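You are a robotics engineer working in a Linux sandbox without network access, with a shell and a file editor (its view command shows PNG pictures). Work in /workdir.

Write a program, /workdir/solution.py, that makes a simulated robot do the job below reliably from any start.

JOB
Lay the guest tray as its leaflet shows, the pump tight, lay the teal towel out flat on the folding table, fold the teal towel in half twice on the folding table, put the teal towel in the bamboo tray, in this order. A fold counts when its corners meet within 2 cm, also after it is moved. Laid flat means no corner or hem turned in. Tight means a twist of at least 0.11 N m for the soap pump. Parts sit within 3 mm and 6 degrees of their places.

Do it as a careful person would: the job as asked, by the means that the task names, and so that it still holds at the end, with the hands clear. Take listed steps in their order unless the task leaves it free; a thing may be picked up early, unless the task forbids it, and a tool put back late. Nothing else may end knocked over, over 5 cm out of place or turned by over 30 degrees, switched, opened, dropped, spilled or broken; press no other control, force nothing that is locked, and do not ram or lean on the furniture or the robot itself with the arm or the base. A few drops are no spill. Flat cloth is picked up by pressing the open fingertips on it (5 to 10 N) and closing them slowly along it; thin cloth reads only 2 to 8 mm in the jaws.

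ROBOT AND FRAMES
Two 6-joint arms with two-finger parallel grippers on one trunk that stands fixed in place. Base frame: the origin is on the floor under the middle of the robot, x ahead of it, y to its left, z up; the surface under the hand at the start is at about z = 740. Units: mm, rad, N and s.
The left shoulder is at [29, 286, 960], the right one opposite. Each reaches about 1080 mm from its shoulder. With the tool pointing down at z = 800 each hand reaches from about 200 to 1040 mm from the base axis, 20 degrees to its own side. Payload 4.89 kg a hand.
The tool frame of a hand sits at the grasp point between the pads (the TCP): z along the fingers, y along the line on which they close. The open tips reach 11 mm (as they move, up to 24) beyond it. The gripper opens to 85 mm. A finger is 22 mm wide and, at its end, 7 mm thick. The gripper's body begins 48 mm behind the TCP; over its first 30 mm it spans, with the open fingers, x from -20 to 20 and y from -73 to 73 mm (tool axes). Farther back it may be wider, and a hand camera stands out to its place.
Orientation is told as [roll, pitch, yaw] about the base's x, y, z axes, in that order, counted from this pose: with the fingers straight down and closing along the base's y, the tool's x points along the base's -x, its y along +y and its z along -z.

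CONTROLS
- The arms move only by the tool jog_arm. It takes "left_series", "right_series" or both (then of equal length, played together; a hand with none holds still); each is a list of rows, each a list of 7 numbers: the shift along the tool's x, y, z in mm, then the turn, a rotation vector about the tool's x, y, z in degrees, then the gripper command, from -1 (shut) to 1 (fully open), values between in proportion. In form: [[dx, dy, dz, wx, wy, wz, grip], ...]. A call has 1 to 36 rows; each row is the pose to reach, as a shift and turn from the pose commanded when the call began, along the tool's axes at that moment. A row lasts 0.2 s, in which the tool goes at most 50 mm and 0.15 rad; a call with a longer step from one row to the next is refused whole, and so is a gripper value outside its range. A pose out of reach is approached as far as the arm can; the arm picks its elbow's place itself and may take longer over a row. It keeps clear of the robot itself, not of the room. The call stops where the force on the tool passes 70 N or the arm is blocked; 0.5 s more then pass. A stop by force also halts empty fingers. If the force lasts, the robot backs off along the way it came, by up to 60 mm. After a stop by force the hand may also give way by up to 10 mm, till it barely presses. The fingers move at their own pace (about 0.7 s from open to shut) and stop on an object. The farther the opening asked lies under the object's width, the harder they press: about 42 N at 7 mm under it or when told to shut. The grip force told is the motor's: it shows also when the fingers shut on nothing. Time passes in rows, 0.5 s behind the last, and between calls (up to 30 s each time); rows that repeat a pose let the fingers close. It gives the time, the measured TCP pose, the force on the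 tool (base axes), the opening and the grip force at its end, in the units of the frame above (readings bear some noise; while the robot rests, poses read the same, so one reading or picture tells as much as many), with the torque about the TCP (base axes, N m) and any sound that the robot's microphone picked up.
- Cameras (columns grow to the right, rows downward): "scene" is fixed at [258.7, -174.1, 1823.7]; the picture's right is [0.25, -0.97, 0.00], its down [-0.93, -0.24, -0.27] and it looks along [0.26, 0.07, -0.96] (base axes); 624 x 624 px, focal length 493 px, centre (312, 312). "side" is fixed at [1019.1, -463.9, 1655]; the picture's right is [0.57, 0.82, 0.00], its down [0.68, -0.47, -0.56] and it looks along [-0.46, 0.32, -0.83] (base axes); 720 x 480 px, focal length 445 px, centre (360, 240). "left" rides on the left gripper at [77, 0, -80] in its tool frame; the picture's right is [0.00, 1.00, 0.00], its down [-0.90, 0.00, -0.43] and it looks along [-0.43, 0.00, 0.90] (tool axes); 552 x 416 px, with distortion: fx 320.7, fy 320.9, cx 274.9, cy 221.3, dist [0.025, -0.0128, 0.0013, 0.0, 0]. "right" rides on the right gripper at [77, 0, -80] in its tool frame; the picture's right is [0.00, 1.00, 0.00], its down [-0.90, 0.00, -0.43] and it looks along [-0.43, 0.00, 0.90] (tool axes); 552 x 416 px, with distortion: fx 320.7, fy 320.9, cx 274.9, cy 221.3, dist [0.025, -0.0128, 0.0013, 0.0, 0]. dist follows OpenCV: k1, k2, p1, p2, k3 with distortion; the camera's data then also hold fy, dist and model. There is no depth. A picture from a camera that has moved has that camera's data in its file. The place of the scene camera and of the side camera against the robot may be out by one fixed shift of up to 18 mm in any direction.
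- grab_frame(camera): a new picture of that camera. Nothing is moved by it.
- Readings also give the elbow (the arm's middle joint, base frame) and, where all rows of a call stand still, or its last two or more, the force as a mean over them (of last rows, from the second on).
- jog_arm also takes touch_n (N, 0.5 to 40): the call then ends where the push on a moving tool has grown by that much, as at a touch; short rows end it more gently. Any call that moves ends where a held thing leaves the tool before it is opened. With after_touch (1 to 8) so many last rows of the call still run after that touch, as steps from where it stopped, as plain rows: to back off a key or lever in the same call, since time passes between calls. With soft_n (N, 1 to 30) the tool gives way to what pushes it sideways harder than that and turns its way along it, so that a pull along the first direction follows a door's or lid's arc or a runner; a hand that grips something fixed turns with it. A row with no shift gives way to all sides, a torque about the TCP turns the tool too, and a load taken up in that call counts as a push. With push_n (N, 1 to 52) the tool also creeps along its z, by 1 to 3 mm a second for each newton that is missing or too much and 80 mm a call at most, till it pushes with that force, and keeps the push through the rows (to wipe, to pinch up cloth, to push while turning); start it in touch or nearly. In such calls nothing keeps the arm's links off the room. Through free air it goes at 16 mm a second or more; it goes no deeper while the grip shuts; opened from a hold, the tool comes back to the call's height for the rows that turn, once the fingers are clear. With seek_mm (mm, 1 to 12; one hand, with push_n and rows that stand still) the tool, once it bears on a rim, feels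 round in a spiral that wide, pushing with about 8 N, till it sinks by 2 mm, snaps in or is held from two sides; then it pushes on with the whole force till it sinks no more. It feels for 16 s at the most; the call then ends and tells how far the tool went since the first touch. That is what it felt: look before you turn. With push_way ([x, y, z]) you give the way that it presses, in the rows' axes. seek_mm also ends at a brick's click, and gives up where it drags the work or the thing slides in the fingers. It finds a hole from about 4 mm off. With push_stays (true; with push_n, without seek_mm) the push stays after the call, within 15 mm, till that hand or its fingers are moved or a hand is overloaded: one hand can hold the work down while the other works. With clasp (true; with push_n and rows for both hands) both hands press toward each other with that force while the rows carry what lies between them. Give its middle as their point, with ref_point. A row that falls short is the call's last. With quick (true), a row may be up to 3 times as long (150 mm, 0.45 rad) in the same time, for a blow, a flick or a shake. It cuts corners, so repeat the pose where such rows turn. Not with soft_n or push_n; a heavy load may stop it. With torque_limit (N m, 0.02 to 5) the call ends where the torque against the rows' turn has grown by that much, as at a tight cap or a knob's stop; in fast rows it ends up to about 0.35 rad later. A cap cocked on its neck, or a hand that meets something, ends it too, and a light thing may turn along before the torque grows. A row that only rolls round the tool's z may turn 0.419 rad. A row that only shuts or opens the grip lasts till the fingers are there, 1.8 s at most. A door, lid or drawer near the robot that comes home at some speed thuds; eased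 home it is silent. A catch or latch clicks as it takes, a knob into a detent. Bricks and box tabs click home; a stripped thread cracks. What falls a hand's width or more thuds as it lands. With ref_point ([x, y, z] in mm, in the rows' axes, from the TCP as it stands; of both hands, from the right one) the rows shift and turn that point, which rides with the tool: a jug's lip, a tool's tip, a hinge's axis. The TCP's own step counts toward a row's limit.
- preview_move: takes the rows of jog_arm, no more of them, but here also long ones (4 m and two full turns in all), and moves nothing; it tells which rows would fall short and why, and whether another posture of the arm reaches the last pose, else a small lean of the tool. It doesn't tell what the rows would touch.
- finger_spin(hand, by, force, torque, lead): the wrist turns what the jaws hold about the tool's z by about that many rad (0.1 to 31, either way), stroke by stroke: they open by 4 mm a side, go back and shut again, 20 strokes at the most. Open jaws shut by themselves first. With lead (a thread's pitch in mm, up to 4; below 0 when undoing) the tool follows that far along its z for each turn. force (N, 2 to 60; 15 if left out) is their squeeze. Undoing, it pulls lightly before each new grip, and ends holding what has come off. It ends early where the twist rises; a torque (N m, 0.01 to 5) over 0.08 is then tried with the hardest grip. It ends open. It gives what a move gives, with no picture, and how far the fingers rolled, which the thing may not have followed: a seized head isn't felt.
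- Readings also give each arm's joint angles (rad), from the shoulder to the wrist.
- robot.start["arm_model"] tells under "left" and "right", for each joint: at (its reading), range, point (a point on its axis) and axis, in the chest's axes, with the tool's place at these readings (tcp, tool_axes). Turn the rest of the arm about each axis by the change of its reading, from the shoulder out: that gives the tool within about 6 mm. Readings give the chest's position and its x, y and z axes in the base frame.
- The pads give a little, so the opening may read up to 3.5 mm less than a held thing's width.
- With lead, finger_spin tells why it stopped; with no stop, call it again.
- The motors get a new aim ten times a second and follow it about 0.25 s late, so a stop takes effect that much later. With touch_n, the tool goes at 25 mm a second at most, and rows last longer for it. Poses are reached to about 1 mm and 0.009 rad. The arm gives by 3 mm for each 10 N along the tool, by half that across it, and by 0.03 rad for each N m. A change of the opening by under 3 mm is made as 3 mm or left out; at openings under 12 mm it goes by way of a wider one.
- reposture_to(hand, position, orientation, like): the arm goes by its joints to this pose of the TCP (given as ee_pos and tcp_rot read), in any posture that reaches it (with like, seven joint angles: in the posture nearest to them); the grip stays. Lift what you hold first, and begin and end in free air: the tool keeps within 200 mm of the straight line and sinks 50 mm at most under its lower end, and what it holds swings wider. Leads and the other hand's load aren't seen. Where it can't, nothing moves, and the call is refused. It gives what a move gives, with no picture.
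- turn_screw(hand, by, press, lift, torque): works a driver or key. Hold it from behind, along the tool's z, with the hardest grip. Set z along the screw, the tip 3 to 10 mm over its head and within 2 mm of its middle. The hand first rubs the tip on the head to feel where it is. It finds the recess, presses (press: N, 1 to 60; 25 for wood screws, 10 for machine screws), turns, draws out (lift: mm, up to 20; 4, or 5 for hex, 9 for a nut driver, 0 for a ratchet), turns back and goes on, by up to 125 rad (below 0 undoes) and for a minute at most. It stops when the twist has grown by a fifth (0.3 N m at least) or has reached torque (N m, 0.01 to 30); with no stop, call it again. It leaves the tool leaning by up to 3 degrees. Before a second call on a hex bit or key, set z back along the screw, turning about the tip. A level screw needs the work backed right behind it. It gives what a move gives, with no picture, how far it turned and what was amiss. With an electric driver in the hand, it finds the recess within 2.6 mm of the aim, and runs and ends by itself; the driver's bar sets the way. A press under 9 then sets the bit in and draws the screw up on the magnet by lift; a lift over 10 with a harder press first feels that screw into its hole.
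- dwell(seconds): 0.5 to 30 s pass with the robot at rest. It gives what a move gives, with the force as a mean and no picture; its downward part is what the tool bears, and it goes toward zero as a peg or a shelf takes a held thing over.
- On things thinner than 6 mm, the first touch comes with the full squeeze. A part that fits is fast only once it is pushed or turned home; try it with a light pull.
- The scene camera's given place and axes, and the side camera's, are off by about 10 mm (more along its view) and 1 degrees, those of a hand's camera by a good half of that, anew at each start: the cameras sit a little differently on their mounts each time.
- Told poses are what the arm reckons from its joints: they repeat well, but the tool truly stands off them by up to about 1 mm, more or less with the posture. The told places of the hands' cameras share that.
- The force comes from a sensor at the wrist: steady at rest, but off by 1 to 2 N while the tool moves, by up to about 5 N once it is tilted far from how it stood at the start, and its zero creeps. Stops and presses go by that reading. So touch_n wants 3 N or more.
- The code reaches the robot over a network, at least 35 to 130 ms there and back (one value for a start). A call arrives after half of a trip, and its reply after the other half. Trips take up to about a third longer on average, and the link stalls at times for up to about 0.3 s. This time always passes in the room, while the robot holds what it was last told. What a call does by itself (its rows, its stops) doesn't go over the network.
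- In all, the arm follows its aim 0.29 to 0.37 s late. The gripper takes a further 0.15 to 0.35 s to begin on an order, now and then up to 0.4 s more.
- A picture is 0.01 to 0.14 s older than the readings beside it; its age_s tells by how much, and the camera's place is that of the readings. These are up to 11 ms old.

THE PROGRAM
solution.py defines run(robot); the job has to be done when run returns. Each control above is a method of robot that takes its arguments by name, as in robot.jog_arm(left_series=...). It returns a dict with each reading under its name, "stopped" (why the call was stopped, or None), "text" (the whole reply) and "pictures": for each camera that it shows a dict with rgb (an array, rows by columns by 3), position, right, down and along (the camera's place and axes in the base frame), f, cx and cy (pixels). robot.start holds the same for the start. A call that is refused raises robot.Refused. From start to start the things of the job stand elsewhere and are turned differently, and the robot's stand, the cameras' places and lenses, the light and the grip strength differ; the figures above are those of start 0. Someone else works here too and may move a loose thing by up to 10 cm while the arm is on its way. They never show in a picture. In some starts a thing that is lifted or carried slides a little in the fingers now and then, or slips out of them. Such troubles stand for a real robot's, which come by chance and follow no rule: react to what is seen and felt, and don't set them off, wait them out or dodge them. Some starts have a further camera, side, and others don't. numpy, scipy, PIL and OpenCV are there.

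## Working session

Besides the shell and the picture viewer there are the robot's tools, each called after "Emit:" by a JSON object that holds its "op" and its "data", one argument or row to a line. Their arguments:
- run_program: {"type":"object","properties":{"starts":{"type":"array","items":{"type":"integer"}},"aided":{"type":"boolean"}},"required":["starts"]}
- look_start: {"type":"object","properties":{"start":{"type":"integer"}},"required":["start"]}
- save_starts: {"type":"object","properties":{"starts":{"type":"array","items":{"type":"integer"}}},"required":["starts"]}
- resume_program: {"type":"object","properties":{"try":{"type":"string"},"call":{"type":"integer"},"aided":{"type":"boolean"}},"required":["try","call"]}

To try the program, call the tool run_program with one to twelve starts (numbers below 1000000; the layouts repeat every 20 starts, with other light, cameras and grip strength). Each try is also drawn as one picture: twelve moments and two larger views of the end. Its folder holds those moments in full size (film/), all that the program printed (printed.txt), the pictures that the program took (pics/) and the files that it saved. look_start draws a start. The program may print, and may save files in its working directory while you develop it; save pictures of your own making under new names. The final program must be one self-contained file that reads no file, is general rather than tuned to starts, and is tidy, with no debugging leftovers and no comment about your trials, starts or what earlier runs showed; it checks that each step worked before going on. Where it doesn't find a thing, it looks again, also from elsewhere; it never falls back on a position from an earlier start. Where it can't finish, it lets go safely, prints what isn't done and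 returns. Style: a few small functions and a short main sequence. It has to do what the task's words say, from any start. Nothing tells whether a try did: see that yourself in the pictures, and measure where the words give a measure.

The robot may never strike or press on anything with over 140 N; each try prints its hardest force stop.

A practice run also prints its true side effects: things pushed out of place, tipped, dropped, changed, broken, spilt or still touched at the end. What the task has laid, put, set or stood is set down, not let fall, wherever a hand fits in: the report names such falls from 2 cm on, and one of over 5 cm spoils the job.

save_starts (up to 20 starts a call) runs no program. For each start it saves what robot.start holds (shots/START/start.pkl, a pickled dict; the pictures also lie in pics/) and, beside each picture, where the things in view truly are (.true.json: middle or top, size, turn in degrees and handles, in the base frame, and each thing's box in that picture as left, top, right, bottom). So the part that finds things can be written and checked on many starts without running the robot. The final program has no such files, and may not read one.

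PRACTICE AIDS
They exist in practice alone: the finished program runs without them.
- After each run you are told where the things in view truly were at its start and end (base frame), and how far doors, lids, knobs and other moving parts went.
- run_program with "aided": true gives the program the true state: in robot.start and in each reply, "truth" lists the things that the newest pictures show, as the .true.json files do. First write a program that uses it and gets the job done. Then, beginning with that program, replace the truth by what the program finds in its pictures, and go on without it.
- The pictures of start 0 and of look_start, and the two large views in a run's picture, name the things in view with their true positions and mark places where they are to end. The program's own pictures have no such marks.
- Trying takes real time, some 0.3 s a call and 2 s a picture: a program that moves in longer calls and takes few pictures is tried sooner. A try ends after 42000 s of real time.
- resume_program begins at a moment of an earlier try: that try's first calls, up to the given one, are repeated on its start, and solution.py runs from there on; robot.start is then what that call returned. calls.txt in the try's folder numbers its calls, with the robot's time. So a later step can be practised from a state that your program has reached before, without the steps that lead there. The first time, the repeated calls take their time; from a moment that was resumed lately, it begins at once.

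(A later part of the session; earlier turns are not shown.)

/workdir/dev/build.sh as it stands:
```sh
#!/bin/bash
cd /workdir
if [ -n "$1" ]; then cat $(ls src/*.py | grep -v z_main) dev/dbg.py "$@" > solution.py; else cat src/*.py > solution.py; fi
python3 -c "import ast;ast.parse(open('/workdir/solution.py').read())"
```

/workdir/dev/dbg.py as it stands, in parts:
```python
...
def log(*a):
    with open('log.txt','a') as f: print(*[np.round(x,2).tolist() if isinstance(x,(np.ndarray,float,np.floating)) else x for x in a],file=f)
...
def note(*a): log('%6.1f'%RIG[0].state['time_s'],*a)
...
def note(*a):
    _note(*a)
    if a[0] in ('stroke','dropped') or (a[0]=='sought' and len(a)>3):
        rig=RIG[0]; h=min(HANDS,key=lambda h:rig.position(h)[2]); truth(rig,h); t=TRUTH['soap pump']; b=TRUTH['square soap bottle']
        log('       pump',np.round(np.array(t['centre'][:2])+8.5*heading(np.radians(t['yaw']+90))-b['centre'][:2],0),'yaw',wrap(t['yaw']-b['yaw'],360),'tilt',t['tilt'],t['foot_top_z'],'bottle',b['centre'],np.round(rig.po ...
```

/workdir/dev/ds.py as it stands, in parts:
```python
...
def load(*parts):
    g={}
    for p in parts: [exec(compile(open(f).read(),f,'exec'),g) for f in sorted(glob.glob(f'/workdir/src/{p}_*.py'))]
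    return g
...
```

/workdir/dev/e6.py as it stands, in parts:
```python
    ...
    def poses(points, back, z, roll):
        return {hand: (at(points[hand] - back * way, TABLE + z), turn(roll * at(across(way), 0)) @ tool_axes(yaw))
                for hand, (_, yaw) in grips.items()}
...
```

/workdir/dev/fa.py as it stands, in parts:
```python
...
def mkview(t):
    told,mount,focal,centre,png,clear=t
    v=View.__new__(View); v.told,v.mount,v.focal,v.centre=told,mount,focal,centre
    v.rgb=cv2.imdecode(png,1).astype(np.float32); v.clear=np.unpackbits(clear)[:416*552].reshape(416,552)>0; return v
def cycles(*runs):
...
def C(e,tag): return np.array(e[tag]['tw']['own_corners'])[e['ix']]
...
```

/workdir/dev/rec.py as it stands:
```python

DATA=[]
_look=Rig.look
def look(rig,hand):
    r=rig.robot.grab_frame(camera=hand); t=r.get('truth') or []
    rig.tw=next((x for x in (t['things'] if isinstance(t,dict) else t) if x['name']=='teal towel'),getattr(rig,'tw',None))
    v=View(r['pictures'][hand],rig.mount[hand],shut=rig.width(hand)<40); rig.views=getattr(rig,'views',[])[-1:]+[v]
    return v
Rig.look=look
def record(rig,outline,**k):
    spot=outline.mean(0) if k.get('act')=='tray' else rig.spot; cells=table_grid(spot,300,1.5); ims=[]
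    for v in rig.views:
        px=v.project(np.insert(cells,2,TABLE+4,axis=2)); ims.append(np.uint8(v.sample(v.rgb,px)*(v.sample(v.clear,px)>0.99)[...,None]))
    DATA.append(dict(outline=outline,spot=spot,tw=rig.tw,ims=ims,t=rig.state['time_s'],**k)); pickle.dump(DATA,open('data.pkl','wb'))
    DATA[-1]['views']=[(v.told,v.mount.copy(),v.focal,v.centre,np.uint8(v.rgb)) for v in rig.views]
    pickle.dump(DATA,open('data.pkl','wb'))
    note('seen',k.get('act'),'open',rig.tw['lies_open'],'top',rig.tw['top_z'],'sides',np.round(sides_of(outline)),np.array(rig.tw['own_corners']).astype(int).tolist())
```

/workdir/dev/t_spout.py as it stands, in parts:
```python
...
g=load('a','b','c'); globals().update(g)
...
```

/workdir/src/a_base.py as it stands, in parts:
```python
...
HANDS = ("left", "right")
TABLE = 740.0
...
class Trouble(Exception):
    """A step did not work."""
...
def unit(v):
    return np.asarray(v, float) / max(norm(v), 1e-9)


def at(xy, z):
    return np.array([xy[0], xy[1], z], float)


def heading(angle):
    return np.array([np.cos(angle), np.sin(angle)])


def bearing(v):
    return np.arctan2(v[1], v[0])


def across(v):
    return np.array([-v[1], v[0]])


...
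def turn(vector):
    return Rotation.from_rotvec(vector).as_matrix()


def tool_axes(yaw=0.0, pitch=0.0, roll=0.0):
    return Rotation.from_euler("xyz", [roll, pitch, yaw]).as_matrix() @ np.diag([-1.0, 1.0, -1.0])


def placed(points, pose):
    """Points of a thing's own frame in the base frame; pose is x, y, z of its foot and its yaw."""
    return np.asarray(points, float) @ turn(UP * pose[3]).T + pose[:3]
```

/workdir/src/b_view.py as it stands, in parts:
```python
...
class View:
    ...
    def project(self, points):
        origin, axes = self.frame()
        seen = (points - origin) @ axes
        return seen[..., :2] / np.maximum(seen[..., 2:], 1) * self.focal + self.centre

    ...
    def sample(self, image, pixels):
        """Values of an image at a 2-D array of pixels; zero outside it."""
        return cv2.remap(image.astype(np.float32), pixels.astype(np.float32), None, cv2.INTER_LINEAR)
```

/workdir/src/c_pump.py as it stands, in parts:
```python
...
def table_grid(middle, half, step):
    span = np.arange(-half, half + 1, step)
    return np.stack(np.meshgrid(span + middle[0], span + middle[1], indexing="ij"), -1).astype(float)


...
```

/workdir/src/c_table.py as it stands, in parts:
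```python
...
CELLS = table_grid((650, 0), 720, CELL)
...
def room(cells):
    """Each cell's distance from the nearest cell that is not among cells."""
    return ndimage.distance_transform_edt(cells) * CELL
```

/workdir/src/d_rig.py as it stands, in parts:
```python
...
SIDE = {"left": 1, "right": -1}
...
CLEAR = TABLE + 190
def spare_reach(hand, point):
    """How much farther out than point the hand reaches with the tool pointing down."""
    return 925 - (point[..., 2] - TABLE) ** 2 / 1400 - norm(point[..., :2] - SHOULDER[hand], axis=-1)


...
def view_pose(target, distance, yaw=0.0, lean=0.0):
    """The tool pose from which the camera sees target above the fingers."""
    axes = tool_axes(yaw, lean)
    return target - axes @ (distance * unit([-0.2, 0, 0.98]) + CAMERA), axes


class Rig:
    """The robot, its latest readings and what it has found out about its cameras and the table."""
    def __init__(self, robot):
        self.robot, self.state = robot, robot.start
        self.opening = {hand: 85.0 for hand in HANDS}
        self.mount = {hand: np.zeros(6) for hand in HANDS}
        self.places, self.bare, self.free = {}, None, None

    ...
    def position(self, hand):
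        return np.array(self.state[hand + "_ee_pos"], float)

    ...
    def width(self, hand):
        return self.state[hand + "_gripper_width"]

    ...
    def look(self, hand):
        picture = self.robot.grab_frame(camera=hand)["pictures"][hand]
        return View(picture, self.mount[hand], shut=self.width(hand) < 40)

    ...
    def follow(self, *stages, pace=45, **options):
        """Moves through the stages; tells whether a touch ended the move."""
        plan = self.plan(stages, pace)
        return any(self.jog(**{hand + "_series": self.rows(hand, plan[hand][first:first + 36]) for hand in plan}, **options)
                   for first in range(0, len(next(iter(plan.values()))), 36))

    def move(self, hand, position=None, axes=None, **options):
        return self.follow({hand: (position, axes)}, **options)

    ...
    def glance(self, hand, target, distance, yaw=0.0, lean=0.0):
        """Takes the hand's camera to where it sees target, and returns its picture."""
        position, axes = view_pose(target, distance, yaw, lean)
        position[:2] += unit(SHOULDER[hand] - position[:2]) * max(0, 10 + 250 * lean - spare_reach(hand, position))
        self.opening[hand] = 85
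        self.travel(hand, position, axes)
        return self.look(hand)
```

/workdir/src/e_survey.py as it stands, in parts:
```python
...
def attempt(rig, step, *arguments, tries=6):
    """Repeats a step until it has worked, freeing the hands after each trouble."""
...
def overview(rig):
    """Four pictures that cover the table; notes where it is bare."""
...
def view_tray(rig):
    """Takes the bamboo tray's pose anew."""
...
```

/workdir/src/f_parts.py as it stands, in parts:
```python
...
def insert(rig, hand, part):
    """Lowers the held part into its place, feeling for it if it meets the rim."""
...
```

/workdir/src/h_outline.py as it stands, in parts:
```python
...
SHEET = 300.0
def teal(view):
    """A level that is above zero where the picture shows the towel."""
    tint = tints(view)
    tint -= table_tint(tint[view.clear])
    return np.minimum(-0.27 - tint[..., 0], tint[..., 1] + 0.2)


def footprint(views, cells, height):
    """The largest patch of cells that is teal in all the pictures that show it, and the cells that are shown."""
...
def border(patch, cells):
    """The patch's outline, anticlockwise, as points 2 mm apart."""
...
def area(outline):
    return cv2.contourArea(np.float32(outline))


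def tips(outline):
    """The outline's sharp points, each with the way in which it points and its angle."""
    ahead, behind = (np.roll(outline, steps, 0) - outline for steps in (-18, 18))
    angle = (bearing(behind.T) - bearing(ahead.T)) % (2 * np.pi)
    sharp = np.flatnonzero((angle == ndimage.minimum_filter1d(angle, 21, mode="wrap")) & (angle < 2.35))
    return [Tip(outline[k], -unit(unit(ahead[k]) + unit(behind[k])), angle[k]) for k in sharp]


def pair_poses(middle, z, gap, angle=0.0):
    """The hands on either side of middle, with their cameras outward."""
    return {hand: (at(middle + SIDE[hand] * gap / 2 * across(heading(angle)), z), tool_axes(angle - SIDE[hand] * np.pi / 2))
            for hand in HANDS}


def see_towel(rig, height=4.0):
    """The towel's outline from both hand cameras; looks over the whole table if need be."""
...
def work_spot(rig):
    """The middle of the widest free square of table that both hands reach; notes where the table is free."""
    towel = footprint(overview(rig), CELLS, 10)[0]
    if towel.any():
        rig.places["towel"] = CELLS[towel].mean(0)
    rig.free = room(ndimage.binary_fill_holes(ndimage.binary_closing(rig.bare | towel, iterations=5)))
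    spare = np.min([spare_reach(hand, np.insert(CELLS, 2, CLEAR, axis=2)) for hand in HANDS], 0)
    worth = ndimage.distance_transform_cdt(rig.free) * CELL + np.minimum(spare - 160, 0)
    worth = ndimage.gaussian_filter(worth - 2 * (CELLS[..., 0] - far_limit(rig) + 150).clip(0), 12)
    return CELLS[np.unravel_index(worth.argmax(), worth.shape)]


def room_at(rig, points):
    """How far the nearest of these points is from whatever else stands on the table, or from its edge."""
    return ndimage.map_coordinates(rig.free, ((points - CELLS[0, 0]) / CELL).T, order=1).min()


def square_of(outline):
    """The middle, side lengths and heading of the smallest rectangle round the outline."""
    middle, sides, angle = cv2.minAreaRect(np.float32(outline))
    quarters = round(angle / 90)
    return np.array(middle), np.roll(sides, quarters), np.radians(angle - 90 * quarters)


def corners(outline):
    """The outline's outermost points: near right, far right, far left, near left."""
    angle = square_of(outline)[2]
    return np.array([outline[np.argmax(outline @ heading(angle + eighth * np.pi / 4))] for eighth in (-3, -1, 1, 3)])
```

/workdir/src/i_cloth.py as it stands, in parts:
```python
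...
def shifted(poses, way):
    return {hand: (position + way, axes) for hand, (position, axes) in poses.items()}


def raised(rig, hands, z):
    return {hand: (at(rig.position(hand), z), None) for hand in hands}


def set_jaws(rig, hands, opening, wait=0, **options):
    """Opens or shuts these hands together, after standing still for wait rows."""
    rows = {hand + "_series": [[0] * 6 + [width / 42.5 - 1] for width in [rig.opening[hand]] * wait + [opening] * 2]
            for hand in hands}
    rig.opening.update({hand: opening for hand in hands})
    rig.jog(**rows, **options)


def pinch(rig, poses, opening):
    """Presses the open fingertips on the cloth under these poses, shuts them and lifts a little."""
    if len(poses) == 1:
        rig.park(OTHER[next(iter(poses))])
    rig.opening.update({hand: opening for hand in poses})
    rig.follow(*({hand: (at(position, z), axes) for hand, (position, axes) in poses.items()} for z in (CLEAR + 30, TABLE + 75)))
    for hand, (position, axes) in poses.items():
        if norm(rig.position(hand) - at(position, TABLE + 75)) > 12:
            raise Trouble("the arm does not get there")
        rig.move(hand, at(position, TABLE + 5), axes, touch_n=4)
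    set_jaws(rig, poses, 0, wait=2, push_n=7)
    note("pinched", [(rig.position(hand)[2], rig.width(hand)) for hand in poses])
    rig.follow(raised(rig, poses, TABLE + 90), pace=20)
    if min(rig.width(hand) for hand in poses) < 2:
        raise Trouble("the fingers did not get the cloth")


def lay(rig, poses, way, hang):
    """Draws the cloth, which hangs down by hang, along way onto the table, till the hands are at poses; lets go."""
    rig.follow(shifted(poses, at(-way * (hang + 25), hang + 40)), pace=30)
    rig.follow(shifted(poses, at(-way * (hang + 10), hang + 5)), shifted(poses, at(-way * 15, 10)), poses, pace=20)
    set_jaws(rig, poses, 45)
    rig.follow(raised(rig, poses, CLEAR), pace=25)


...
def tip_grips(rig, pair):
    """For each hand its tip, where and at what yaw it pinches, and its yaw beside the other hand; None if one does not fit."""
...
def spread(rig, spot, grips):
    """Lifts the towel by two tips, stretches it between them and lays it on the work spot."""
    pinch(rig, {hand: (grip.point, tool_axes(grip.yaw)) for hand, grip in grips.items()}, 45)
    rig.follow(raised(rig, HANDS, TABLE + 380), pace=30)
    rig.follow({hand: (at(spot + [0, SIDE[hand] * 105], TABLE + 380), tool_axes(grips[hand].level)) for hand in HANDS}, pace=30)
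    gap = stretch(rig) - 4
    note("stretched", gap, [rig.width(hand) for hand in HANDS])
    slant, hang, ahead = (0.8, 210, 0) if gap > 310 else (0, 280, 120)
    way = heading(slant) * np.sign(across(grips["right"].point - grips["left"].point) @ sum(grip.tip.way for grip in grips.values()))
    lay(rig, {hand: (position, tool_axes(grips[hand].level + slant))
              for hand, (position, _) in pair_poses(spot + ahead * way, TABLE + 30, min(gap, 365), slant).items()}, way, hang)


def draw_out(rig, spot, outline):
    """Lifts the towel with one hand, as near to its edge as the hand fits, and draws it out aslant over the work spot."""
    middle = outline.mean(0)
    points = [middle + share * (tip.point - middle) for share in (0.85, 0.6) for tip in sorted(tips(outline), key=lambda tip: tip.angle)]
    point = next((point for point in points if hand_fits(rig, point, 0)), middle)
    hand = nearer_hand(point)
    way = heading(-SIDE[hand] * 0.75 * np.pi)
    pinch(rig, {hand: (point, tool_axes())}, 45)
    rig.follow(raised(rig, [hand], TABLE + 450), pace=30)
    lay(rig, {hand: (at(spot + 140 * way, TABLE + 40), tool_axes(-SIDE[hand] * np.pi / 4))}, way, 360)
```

View /workdir/view/a.png

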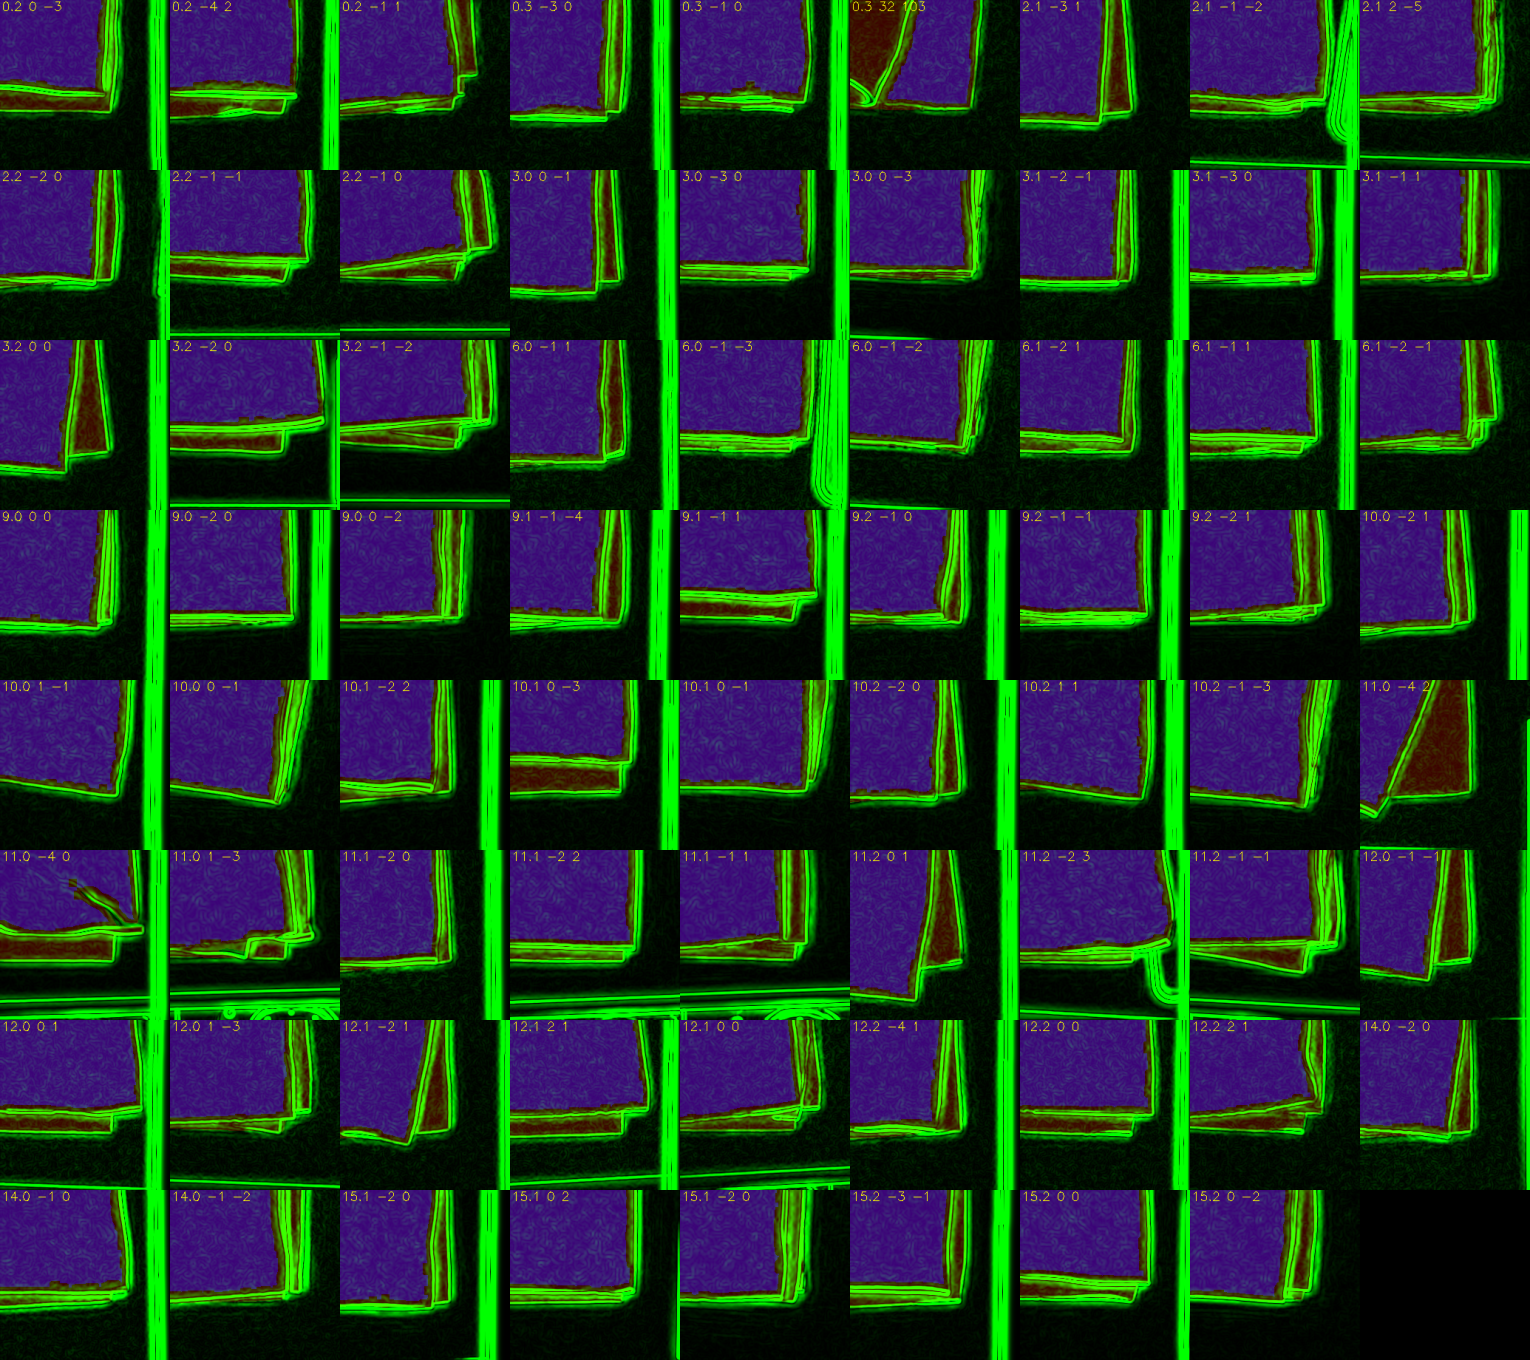

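```bash
cd /workdir/dev && cat > fg.py <<'E'
from fa import *
rows=[];seq=[]
for run in sys.argv[1:]:
  for d in sorted(glob.glob(f'/workdir/runs/{run}_start*')):
    D=pickle.load(open(d+'/data.pkl','rb')); s=''
    for a,b in zip(D,D[1:]):
        s+={1:'d',2:'s','flat':'F','fold1':'1','fold2':'2 ','tray':'T '}[a['act']]+('%d'%min(9,a['tw']['lies_open']*10) if a['act'] in(1,2) else '')
        if a['act']==2 and b['tw']['lies_open']>0.95:
            p=a['pair']; way=np.sign(across(p[1][0]-p[0][0])@(p[0][1]+p[1][1]))
            c=np.array(b['tw']['own_corners'])[:,:2]
            rows.append([way,*(c.mean(0)-b['spot']),c[:,0].min()-b['spot'][0],c[:,0].max()-b['spot'][0]])
    print(d.split('/')[-1],s)
r=np.array(rows)
for w in (1,-1): print(w,(r[:,0]==w).sum(),r[r[:,0]==w].mean(0).round(),r[r[:,0]==w].std(0).round())
E
python3 fg.py 033
```

```text
033_start0 s2d7s4s3s4s6s8s4s7s7s7F12 d2d3s4s5s9s9s9F1
033_start1 s2d5d4s4d6s5s8s9s9s9s9s9s9s9s9s9s9s9s9s9s9s9s9
033_start10 s2s6F12 d2d2s3s3d5s4F12 d2d2d2s2d4s4s5s6F1
033_start11 s2s5s4s7F12 d2d2s4F12 d2d2d2s4d4s4s5s9s9F1
033_start12 s2s5s9F12 d2d2s2s4d4d4s4F12 d2d2s3s5F1
033_start14 s2s5F12 d2d2s3s3s5d6s4s8s5s9Fs7
033_start15 s2s6s4Fs4s6F12 d2d2s6s7s7F1
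033_start2 s2s5s9s9Fs7s9F12 d2d2s3s3d4s2d3s4s8s7F1
033_start3 s2s6s8s9s9F12 d2d2s3s5s9F12 d2d3s4s5d6s5s8F1
033_start6 s2s5s4s9s9F12 d2d2d2d1d2s4s6F1
033_start7 s2s5d9s4d3s5s5Fs4d3d3s4s4s4d2s4d3s4
033_start9 s2s5F12 d2d2d2s4s7s6s8F1s3s3s4s5F1
1 43 [   1.    0.    9. -158.  155.] [ 0.  7. 13.  5. 10.]
-1 13 [  -1.    4.    4. -151.  160.] [ 0.  7. 13. 12.  4.]
```

```bash
cd /workdir && python3 - <<'E'
def sub(f,a,b):
    s=open(f).read(); assert a in s,(f,a); open(f,'w').write(s.replace(a,b))
f='src/h_outline.py'
sub(f,'''    towel = footprint(overview(rig), CELLS, 10)[0]
    if towel.any():
        rig.places["towel"] = CELLS[towel].mean(0)
    rig.free = room(ndimage.binary_fill_holes(ndimage.binary_closing(rig.bare | towel, iterations=5)))
''','''    towel = footprint(overview(rig), CELLS, 10)[0]
    if towel.any():
        rig.places["towel"] = CELLS[towel].mean(0)
    rig.free = room(ndimage.binary_fill_holes(ndimage.binary_closing(rig.bare | (towel & (rig.free > 0)), iterations=5)))
''')
sub(f,'spare - 160','spare - 145')
sub('src/d_rig.py','self.places, self.bare, self.free = {}, None, None','self.places, self.bare, self.free = {}, None, np.inf')
open(f,'a').write('''

def top_corner(view, guess, ways, height):
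    """The corner of the topmost layer near guess, and the corner of the whole pile; ways point outward along the hems."""
    span = np.arange(-100, 40, 0.5)
    own = np.stack(np.meshgrid(span, span, indexing="ij"), -1)
    pixels = view.project(np.insert(guess + own @ ways, 2, TABLE + height, axis=2))
    towel = (view.sample(teal(view), pixels) > 0) & (view.sample(view.clear, pixels) > 0.99)
    grey = np.log(view.sample(view.rgb, pixels).mean(2) + 10)
    sharp = ndimage.gaussian_gradient_magnitude(grey - ndimage.gaussian_filter(grey, 6), 1.4)
    faces = ndimage.label(ndimage.minimum_filter(towel & (sharp < 4.5 * np.median(sharp[towel])), 11))[0]
    inner = np.bincount(faces[:80, :80].ravel(), minlength=2)[1:]
    if inner.max() < 500:
        raise Trouble("the towel's corner is not to be seen")
    face = own[faces == 1 + inner.argmax()]
    top = face[face.sum(1).argmax()] + 4.5
    return guess + top @ ways, guess + own[ndimage.minimum_filter(towel, 5) & (own > top - 25).all(2)].max(0) @ ways
''')
f='src/i_cloth.py'
sub(f,'''    rig.follow(raised(rig, poses, TABLE + 90), pace=20)
    if min(rig.width(hand) for hand in poses) < 2:
        raise Trouble("the fingers did not get the cloth")
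''','''    if min(rig.width(hand) for hand in poses) < 1.5:
        raise Trouble("the fingers did not get the cloth")
''')
sub(f,'''    rig.follow(shifted(poses, at(-way * (hang + 25), hang + 40)), pace=30)
    rig.follow(shifted(poses, at(-way * (hang + 10), hang + 5)), shifted(poses, at(-way * 15, 10)), poses, pace=20)
    set_jaws(rig, poses, 45)
    rig.follow(raised(rig, poses, CLEAR), pace=25)
''','''    run = next((run for run in range(hang + 25, 0, -10) if all(
        spare_reach(hand, position + at(-way * run, hang + 40)) > 5 for hand, (position, _) in poses.items())), 0)
    rig.follow(shifted(poses, at(-way * run, hang + 40)), pace=30)
    rig.follow(shifted(poses, at(-way * (run - 15), hang + 5)), shifted(poses, at(-way * 15, 10)), poses, pace=20)
    release(rig, poses, 55)
''')
sub(f,'''def lay(rig''','''def release(rig, hands, opening):
    set_jaws(rig, hands, opening, wait=2)
    rig.follow(raised(rig, hands, CLEAR), pace=20)


def drop_cloth(rig):
    """Lowers whatever cloth the hands still hold onto the table, and lets go."""
    hands = [hand for hand in HANDS if rig.opening[hand] == 0]
    if hands:
        rig.follow({hand: (at(rig.position(hand), min(rig.position(hand)[2], TABLE + 90)), None) for hand in hands}, touch_n=8)
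        release(rig, hands, 55)


def lay(rig''')
sub(f,'''    rig.follow(raised(rig, HANDS, TABLE + 380), pace=30)
''','''    rig.follow(raised(rig, HANDS, TABLE + 380), pace=25)
''')
sub(f,'''    rig.follow(raised(rig, [hand], TABLE + 450), pace=30)
''','''    rig.follow(raised(rig, [hand], TABLE + 450), pace=25)
''')
sub(f,'(0, 280, 120)','(0, 280, 124)')
E
cat > src/j_towel.py <<'E'


# ---------------------------------------------------------------- flattening, folding and laying in the towel

SHEAR = 10.0
UNROLL = {"left": 14.0, "right": 19.0, "both layers": 19.0}


def sides_of(outline):
    ends = corners(outline)
    return norm(np.roll(ends, -1, 0) - ends, axis=1)


def spread_of(points):
    return max(norm(a - b) for a, b in combinations(points, 2))


def is_flat(rig, outline):
    """Whether the towel lies open, squarely and on nothing but the table."""
    ends = corners(outline)
    sharp = sum(tip.angle < 2.08 and norm(ends - tip.point, axis=1).min() < 8 for tip in tips(outline))
    skew = abs(norm(ends[0] - ends[2]) - norm(ends[1] - ends[3]))
    inner = outline + [8, 0]
    note("flat?", sharp, sides_of(outline), area(outline) / SHEET ** 2, skew, square_of(outline)[2], room_at(rig, inner))
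    return (sharp == 4 and sides_of(outline).min() > 0.94 * SHEET and area(outline) > 0.96 * SHEET ** 2 and skew < 25
            and abs(square_of(outline)[2]) < 0.2 and room_at(rig, inner) > 3)


def flatten(rig, spot):
    """Lifts and lays the towel, each time by the tips most like two corners, till it lies flat."""
    for lift in range(15):
        outline = see_towel(rig)
        if is_flat(rig, outline):
            return outline
        choices = list(filter(None, (tip_grips(rig, pair) for pair in combinations(tips(outline), 2))))
        try:
            if choices and (lift % 5 < 4 or area(outline) > 0.7 * SHEET ** 2):
                grips = max(choices, key=pair_worth)
                record(rig, outline, pair=[tuple(g.tip) for g in grips.values()], act=2)
                spread(rig, spot, grips)
            else:
                record(rig, outline, act=1)
                draw_out(rig, spot, outline)
        except Trouble as trouble:
            note("trouble", trouble)
            drop_cloth(rig)
    raise Trouble("the towel does not come to lie flat")


def edge_poses(points, way, ahead, z, roll):
    """The hands at points moved along way, closing along way, their fingertips trailing by roll."""
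    axes = turn(roll * at(across(way), 0)) @ tool_axes(bearing(way) - np.pi / 2 + np.pi * (len(points) > 1))
    return {hand: (at(point + ahead * way, TABLE + z), axes) for hand, point in points.items()}


def lift_edge(rig, grips, way, roll, opening):
    """Scoops up an edge at grips and carries it most of the way over; gives the hands' pictures from there."""
    pinch(rig, edge_poses(grips, way, 0, 0, roll), opening)
    rig.follow(*(edge_poses(grips, way, ahead, z, 0) for ahead, z in ((10, 70), (60, 110), (120, 130), (185, 100))), pace=15)
    return shot(rig, "B", grips, way=way, grips=grips)


def land_edge(rig, goals, way, z):
    """Lets go of the held edge low over goals, from where it unrolls along way."""
    rig.follow(edge_poses(goals, way, -20, z + 25, 0.2), edge_poses(goals, way, 0, z, 0.3), pace=15)
    shot(rig, "C", goals, way=way, goals=goals)
    set_jaws(rig, goals, 75, wait=2)
    shot(rig, "D", goals)
    rig.follow(raised(rig, goals, CLEAR), pace=20)


def fold_toward(rig, outline):
    """Brings the far hem onto the near one; gives the lower and the upper corners on both sides.

    The upper layer is sheared to the left by half of what it gains as the inner layer of the next fold.
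    """
    near_right, far_right, far_left, near_left = corners(outline)
    far, near = {"left": far_left, "right": far_right}, {"left": near_left, "right": near_right}
    way = -heading(square_of(outline)[2])
    views = lift_edge(rig, {hand: far[hand] + 13 * way + SIDE[hand] * 20 * across(way) for hand in HANDS}, way, -0.06, 45)
    ways = {hand: np.array([way, -SIDE[hand] * across(way)]) for hand in HANDS}
    lower = {hand: top_corner(views[hand], near[hand] - 15 * way, ways[hand], 6)[0] for hand in HANDS}
    left = unit(lower["left"] - lower["right"])
    middle, way = (lower["left"] + lower["right"]) / 2, across(left)
    half = norm(far_left - far_right) / 2 - 20
    land_edge(rig, {hand: middle + (SHEAR + SIDE[hand] * half) * left - (13 + UNROLL[hand]) * way for hand in HANDS}, way, 50)
    rig.opening = {hand: 85.0 for hand in HANDS}
    rig.follow(pair_poses(middle - 20 * way, TABLE + 130, 155, bearing(-way)))
    views = shot(rig, "top", HANDS, lower=lower)
    return lower, {hand: top_corner(views[hand], lower[hand], ways[hand], 13)[0] for hand in HANDS}


def fold_across(rig, lower, upper):
    """Brings the right end onto the left one; gives the four corners from the bottom up, and the pile's corner."""
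    start, end = ((lower[side] + upper[side]) / 2 for side in ("right", "left"))
    way = unit(end - start)
    ways = np.array([across(way), way])
    grip = start - 69 * across(way) + (19 + (lower["right"] - start) @ way) * way
    view = lift_edge(rig, {"right": grip}, way, -0.17, 55)["right"]
    moved = top_corner(view, upper["left"] - 30 * way, ways, 13)[0] - upper["left"]
    end = end + moved
    land_edge(rig, {"right": grip + end - start - (2 * (grip - start) @ way + UNROLL["both layers"]) * way}, way, 53)
    rig.opening["right"] = 85
    rig.move("right", *view_pose(at(end - 25 * way - 25 * across(way), TABLE + 15), 230, bearing(way) - np.pi / 2, 0.2))
    top, pile = top_corner(shot(rig, "top", ["right"], moved=moved)["right"], end, ways, 25)
    third = top + (upper["right"] - lower["right"]) @ ways.T * [1, -1] @ ways + 21 * way
    return np.array([lower["left"] + moved, upper["left"] + moved, third, top]), (pile - top) @ ways.T


def lay_in(rig, outline):
    """Draws the folded towel by its spine over the tray's rim into the large compartment."""
    tray = view_tray(rig)
    near_right, far_right, far_left, near_left = corners(outline)
    way = across(unit(far_right - near_right))
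    pinch(rig, edge_poses({"right": (near_right + far_right) / 2}, way, 16, 0, -0.17), 60)
    rig.follow(raised(rig, ["right"], TABLE + 80), pace=20)
    path = [(-46, 135, 78), (-46, -45, 72), (-46, -62, 45)]
    rig.follow(*({"right": (placed(point, tray), tool_axes(tray[3]))} for point in path), pace=20)
    release(rig, ["right"], 60)
    return tray
E
cat > dev/e7.py <<'E'

SHOTS=[]
def shot(rig,tag,hands,**k):
    views={h:rig.look(h) for h in hands}
    SHOTS.append(dict(tag=rig.stage+tag,cycle=rig.cycle,tw=rig.tw,t=rig.state['time_s'],pos={h:rig.position(h) for h in HANDS},axes={h:rig.axes(h) for h in HANDS},width={h:rig.width(h) for h in HANDS},
        views={h:(v.told,v.mount.copy(),v.focal,v.centre,cv2.imencode('.png',np.uint8(v.rgb))[1],np.packbits(v.clear)) for h,v in views.items()},**k))
    pickle.dump(SHOTS,open('shots.pkl','wb'))
    return views

def run(robot):
    rig=Rig(robot)
    attempt(rig,survey,tries=2)
    for rig.cycle in range(8):
        if rig.state['time_s']>700: break
        try:
            rig.spot=spot=work_spot(rig); note('spot',spot,room_at(rig,spot[None])); np.save('free.npy',rig.free)
            o=flatten(rig,spot); record(rig,o,act='flat')
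            rig.stage='1'; lower,upper=fold_toward(rig,o); record(rig,o,act='fold1',cycle=rig.cycle,lower=lower,upper=upper)
            rig.stage='2'; pile,gap=fold_across(rig,lower,upper); rig.places['towel']=pile[0]+[70,-70]
            o=see_towel(rig,14); record(rig,o,act='fold2',cycle=rig.cycle,pile=pile,gap=gap); note('spread',spread_of(pile),gap)
            rig.stage='3'; tray=lay_in(rig,o); c=placed([-46,0,20],tray); rig.places['towel']=c[:2]
            rig.glance('right',placed([-85,40,20],tray),250,tray[3],0.2); v=shot(rig,'top',['right'],tray=tray)
            rig.glance('right',c,330,tray[3],0.1); v=shot(rig,'all',['right'],tray=tray)
            cells=table_grid(c,200,1.5); o=border(footprint(v.values(),cells,18)[0],cells); record(rig,o,act='tray',cycle=rig.cycle)
            if rig.state['time_s']>700: break
            p=np.array(rig.tw['own_corners']); p=p[p[:,2].argmax(),:2]; p=p+unit(c[:2]-p)*25
            pinch(rig,{'right':(p,tool_axes(tray[3]))},45); rig.follow(raised(rig,['right'],TABLE+450),pace=25); way=heading(0.75*np.pi)
            lay(rig,{'right':(at(spot+140*way,TABLE+40),tool_axes(np.pi/4))},way,360); rig.places['towel']=spot
        except (Trouble,robot.Refused) as t:
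            note('trouble',t); drop_cloth(rig)
E
dev/build.sh dev/rec.py dev/e7.py; cd dev; cat > ff2.py <<'E'
from fa import *
err={}
for e in cycles('033'):
    w=e['1A']['way']; l=-across(w)
    for tag,h,k,z,b in (('1top','right',1,13,-l),('1top','left',2,13,l),('2top','left',0,25,l),('2B','right',2,13,l),('1B','right',0,6,-l),('1B','left',3,6,l)):
        if tag not in e: continue
        v=mkview(e[tag]['views'][h]); c=C(e,tag); g=c[3 if (tag[0]=='2' or h=='left') else 0,:2]
        try: p,pile=top_corner(v,g,np.array([w,b]),z)
        except Trouble as t: print(e['name'],tag,h,t); continue
        err.setdefault(tag+h[0],[]).append((p-c[k,:2])@np.c_[w,b])
        if tag=='2top': err.setdefault('pile',[]).append(pile@np.c_[w,b]-(c[:,:2]@np.c_[w,b]).max(0))
for t,d in err.items():
    d=np.array(d); m=np.median(d,0); n=norm(d-m,axis=1); print('  ',t,'bias',m.round(1),'dev',np.sort(n)[[len(n)//2,-4,-3,-2,-1]].round(1))
E
python3 ff2.py
```

```text
0.2 1B left the towel's corner is not to be seen
0.3 2B right the towel's corner is not to be seen
0.3 1B left the towel's corner is not to be seen
2.1 1B left the towel's corner is not to be seen
2.2 1B left the towel's corner is not to be seen
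3.0 1B left the towel's corner is not to be seen
3.1 1B left the towel's corner is not to be seen
3.2 1B left the towel's corner is not to be seen
6.0 1B left the towel's corner is not to be seen
6.1 1B left the towel's corner is not to be seen
9.0 1B left the towel's corner is not to be seen
9.1 1B left the towel's corner is not to be seen
9.2 1B left the towel's corner is not to be seen
10.0 1B left the towel's corner is not to be seen
10.1 1B left the towel's corner is not to be seen
10.2 1B left the towel's corner is not to be seen
11.0 1B left the towel's corner is not to be seen
11.1 1B left the towel's corner is not to be seen
11.2 1B left the towel's corner is not to be seen
12.0 1B left the towel's corner is not to be seen
12.1 1B left the towel's corner is not to be seen
12.2 1B left the towel's corner is not to be seen
14.0 1B left the towel's corner is not to be seen
15.1 1B left the towel's corner is not to be seen
15.2 1B left the towel's corner is not to be seen
   1topr bias [-1.2  0.9] dev [1.3 2.4 2.5 3.8 4. ]
   1topl bias [-0.5  0.6] dev [1.9 2.8 3.  3.3 3.3]
   2topl bias [-0.  -0.9] dev [ 1.5  2.5  3.   3.8 19.8]
   pile bias [-2.  -0.1] dev [1.1 1.9 2.7 3.4 5.1]
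   2Br bias [ -5.1 -81.9] dev [10.8 18.4 21.  23.8 33.1]
   1Br bias [-80.8  -4.5] dev [20.3 81.4 81.4 82.9 83. ]
```

```bash
cd /workdir && python3 - <<'E'
def sub(f,a,b):
    s=open(f).read(); assert a in s,(f,a); open(f,'w').write(s.replace(a,b))
f='src/h_outline.py'
sub(f,'def top_corner(view, guess, ways, height):','def top_corner(view, guess, ways, height, depth=100):')
sub(f,'np.arange(-100, 40, 0.5)','np.arange(-depth, 40, 0.5)')
f='src/j_towel.py'
sub(f,'ways[hand], 6)[0]','ways[hand], 6, 50)[0]')
sub(f,'ways, 13)[0] - upper["left"]','ways, 13, 50)[0] - upper["left"]')
sub('dev/ff2.py','np.array([w,b]),z)','np.array([w,b]),z,50 if "B" in tag else 100)')
sub('dev/ff2.py','else 0,:2]','else 0,:2]+np.random.default_rng(len(err.get("pile",[]))).uniform(-10,10,2)')
E
dev/build.sh dev/rec.py dev/e7.py; cd dev; python3 ff2.py
```

```text
   1topr bias [-1.   0.9] dev [1.3 2.5 3.4 3.5 4.1]
   1topl bias [-0.6  0.6] dev [1.8 2.5 2.5 2.9 3.4]
   2topl bias [-0.1 -0.7] dev [ 1.9  2.6  2.7  3.8 44.1]
   pile bias [-1.6 -0.3] dev [1.2 1.7 2.6 3.3 3.8]
   2Br bias [-1.   2.2] dev [2.  3.6 3.6 4.4 7.1]
   1Br bias [1.1 1.7] dev [1.  3.  3.1 3.2 3.5]
   1Bl bias [ 0.9 -0.8] dev [1.3 3.  3.1 3.6 4.2]
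```

```bash
cd /workdir && python3 - <<'E'
def sub(f,a,b):
    s=open(f).read(); assert a in s,(f,a); open(f,'w').write(s.replace(a,b))
sub('src/j_towel.py','half = norm(far_left - far_right) / 2 - 20','half = (norm(far_left - far_right) + norm(lower["left"] - lower["right"])) / 4 - 20')
E
dev/build.sh dev/rec.py dev/e7.py; python3 -m pyflakes solution.py 2>/dev/null | head
```

```text
(no output)
```

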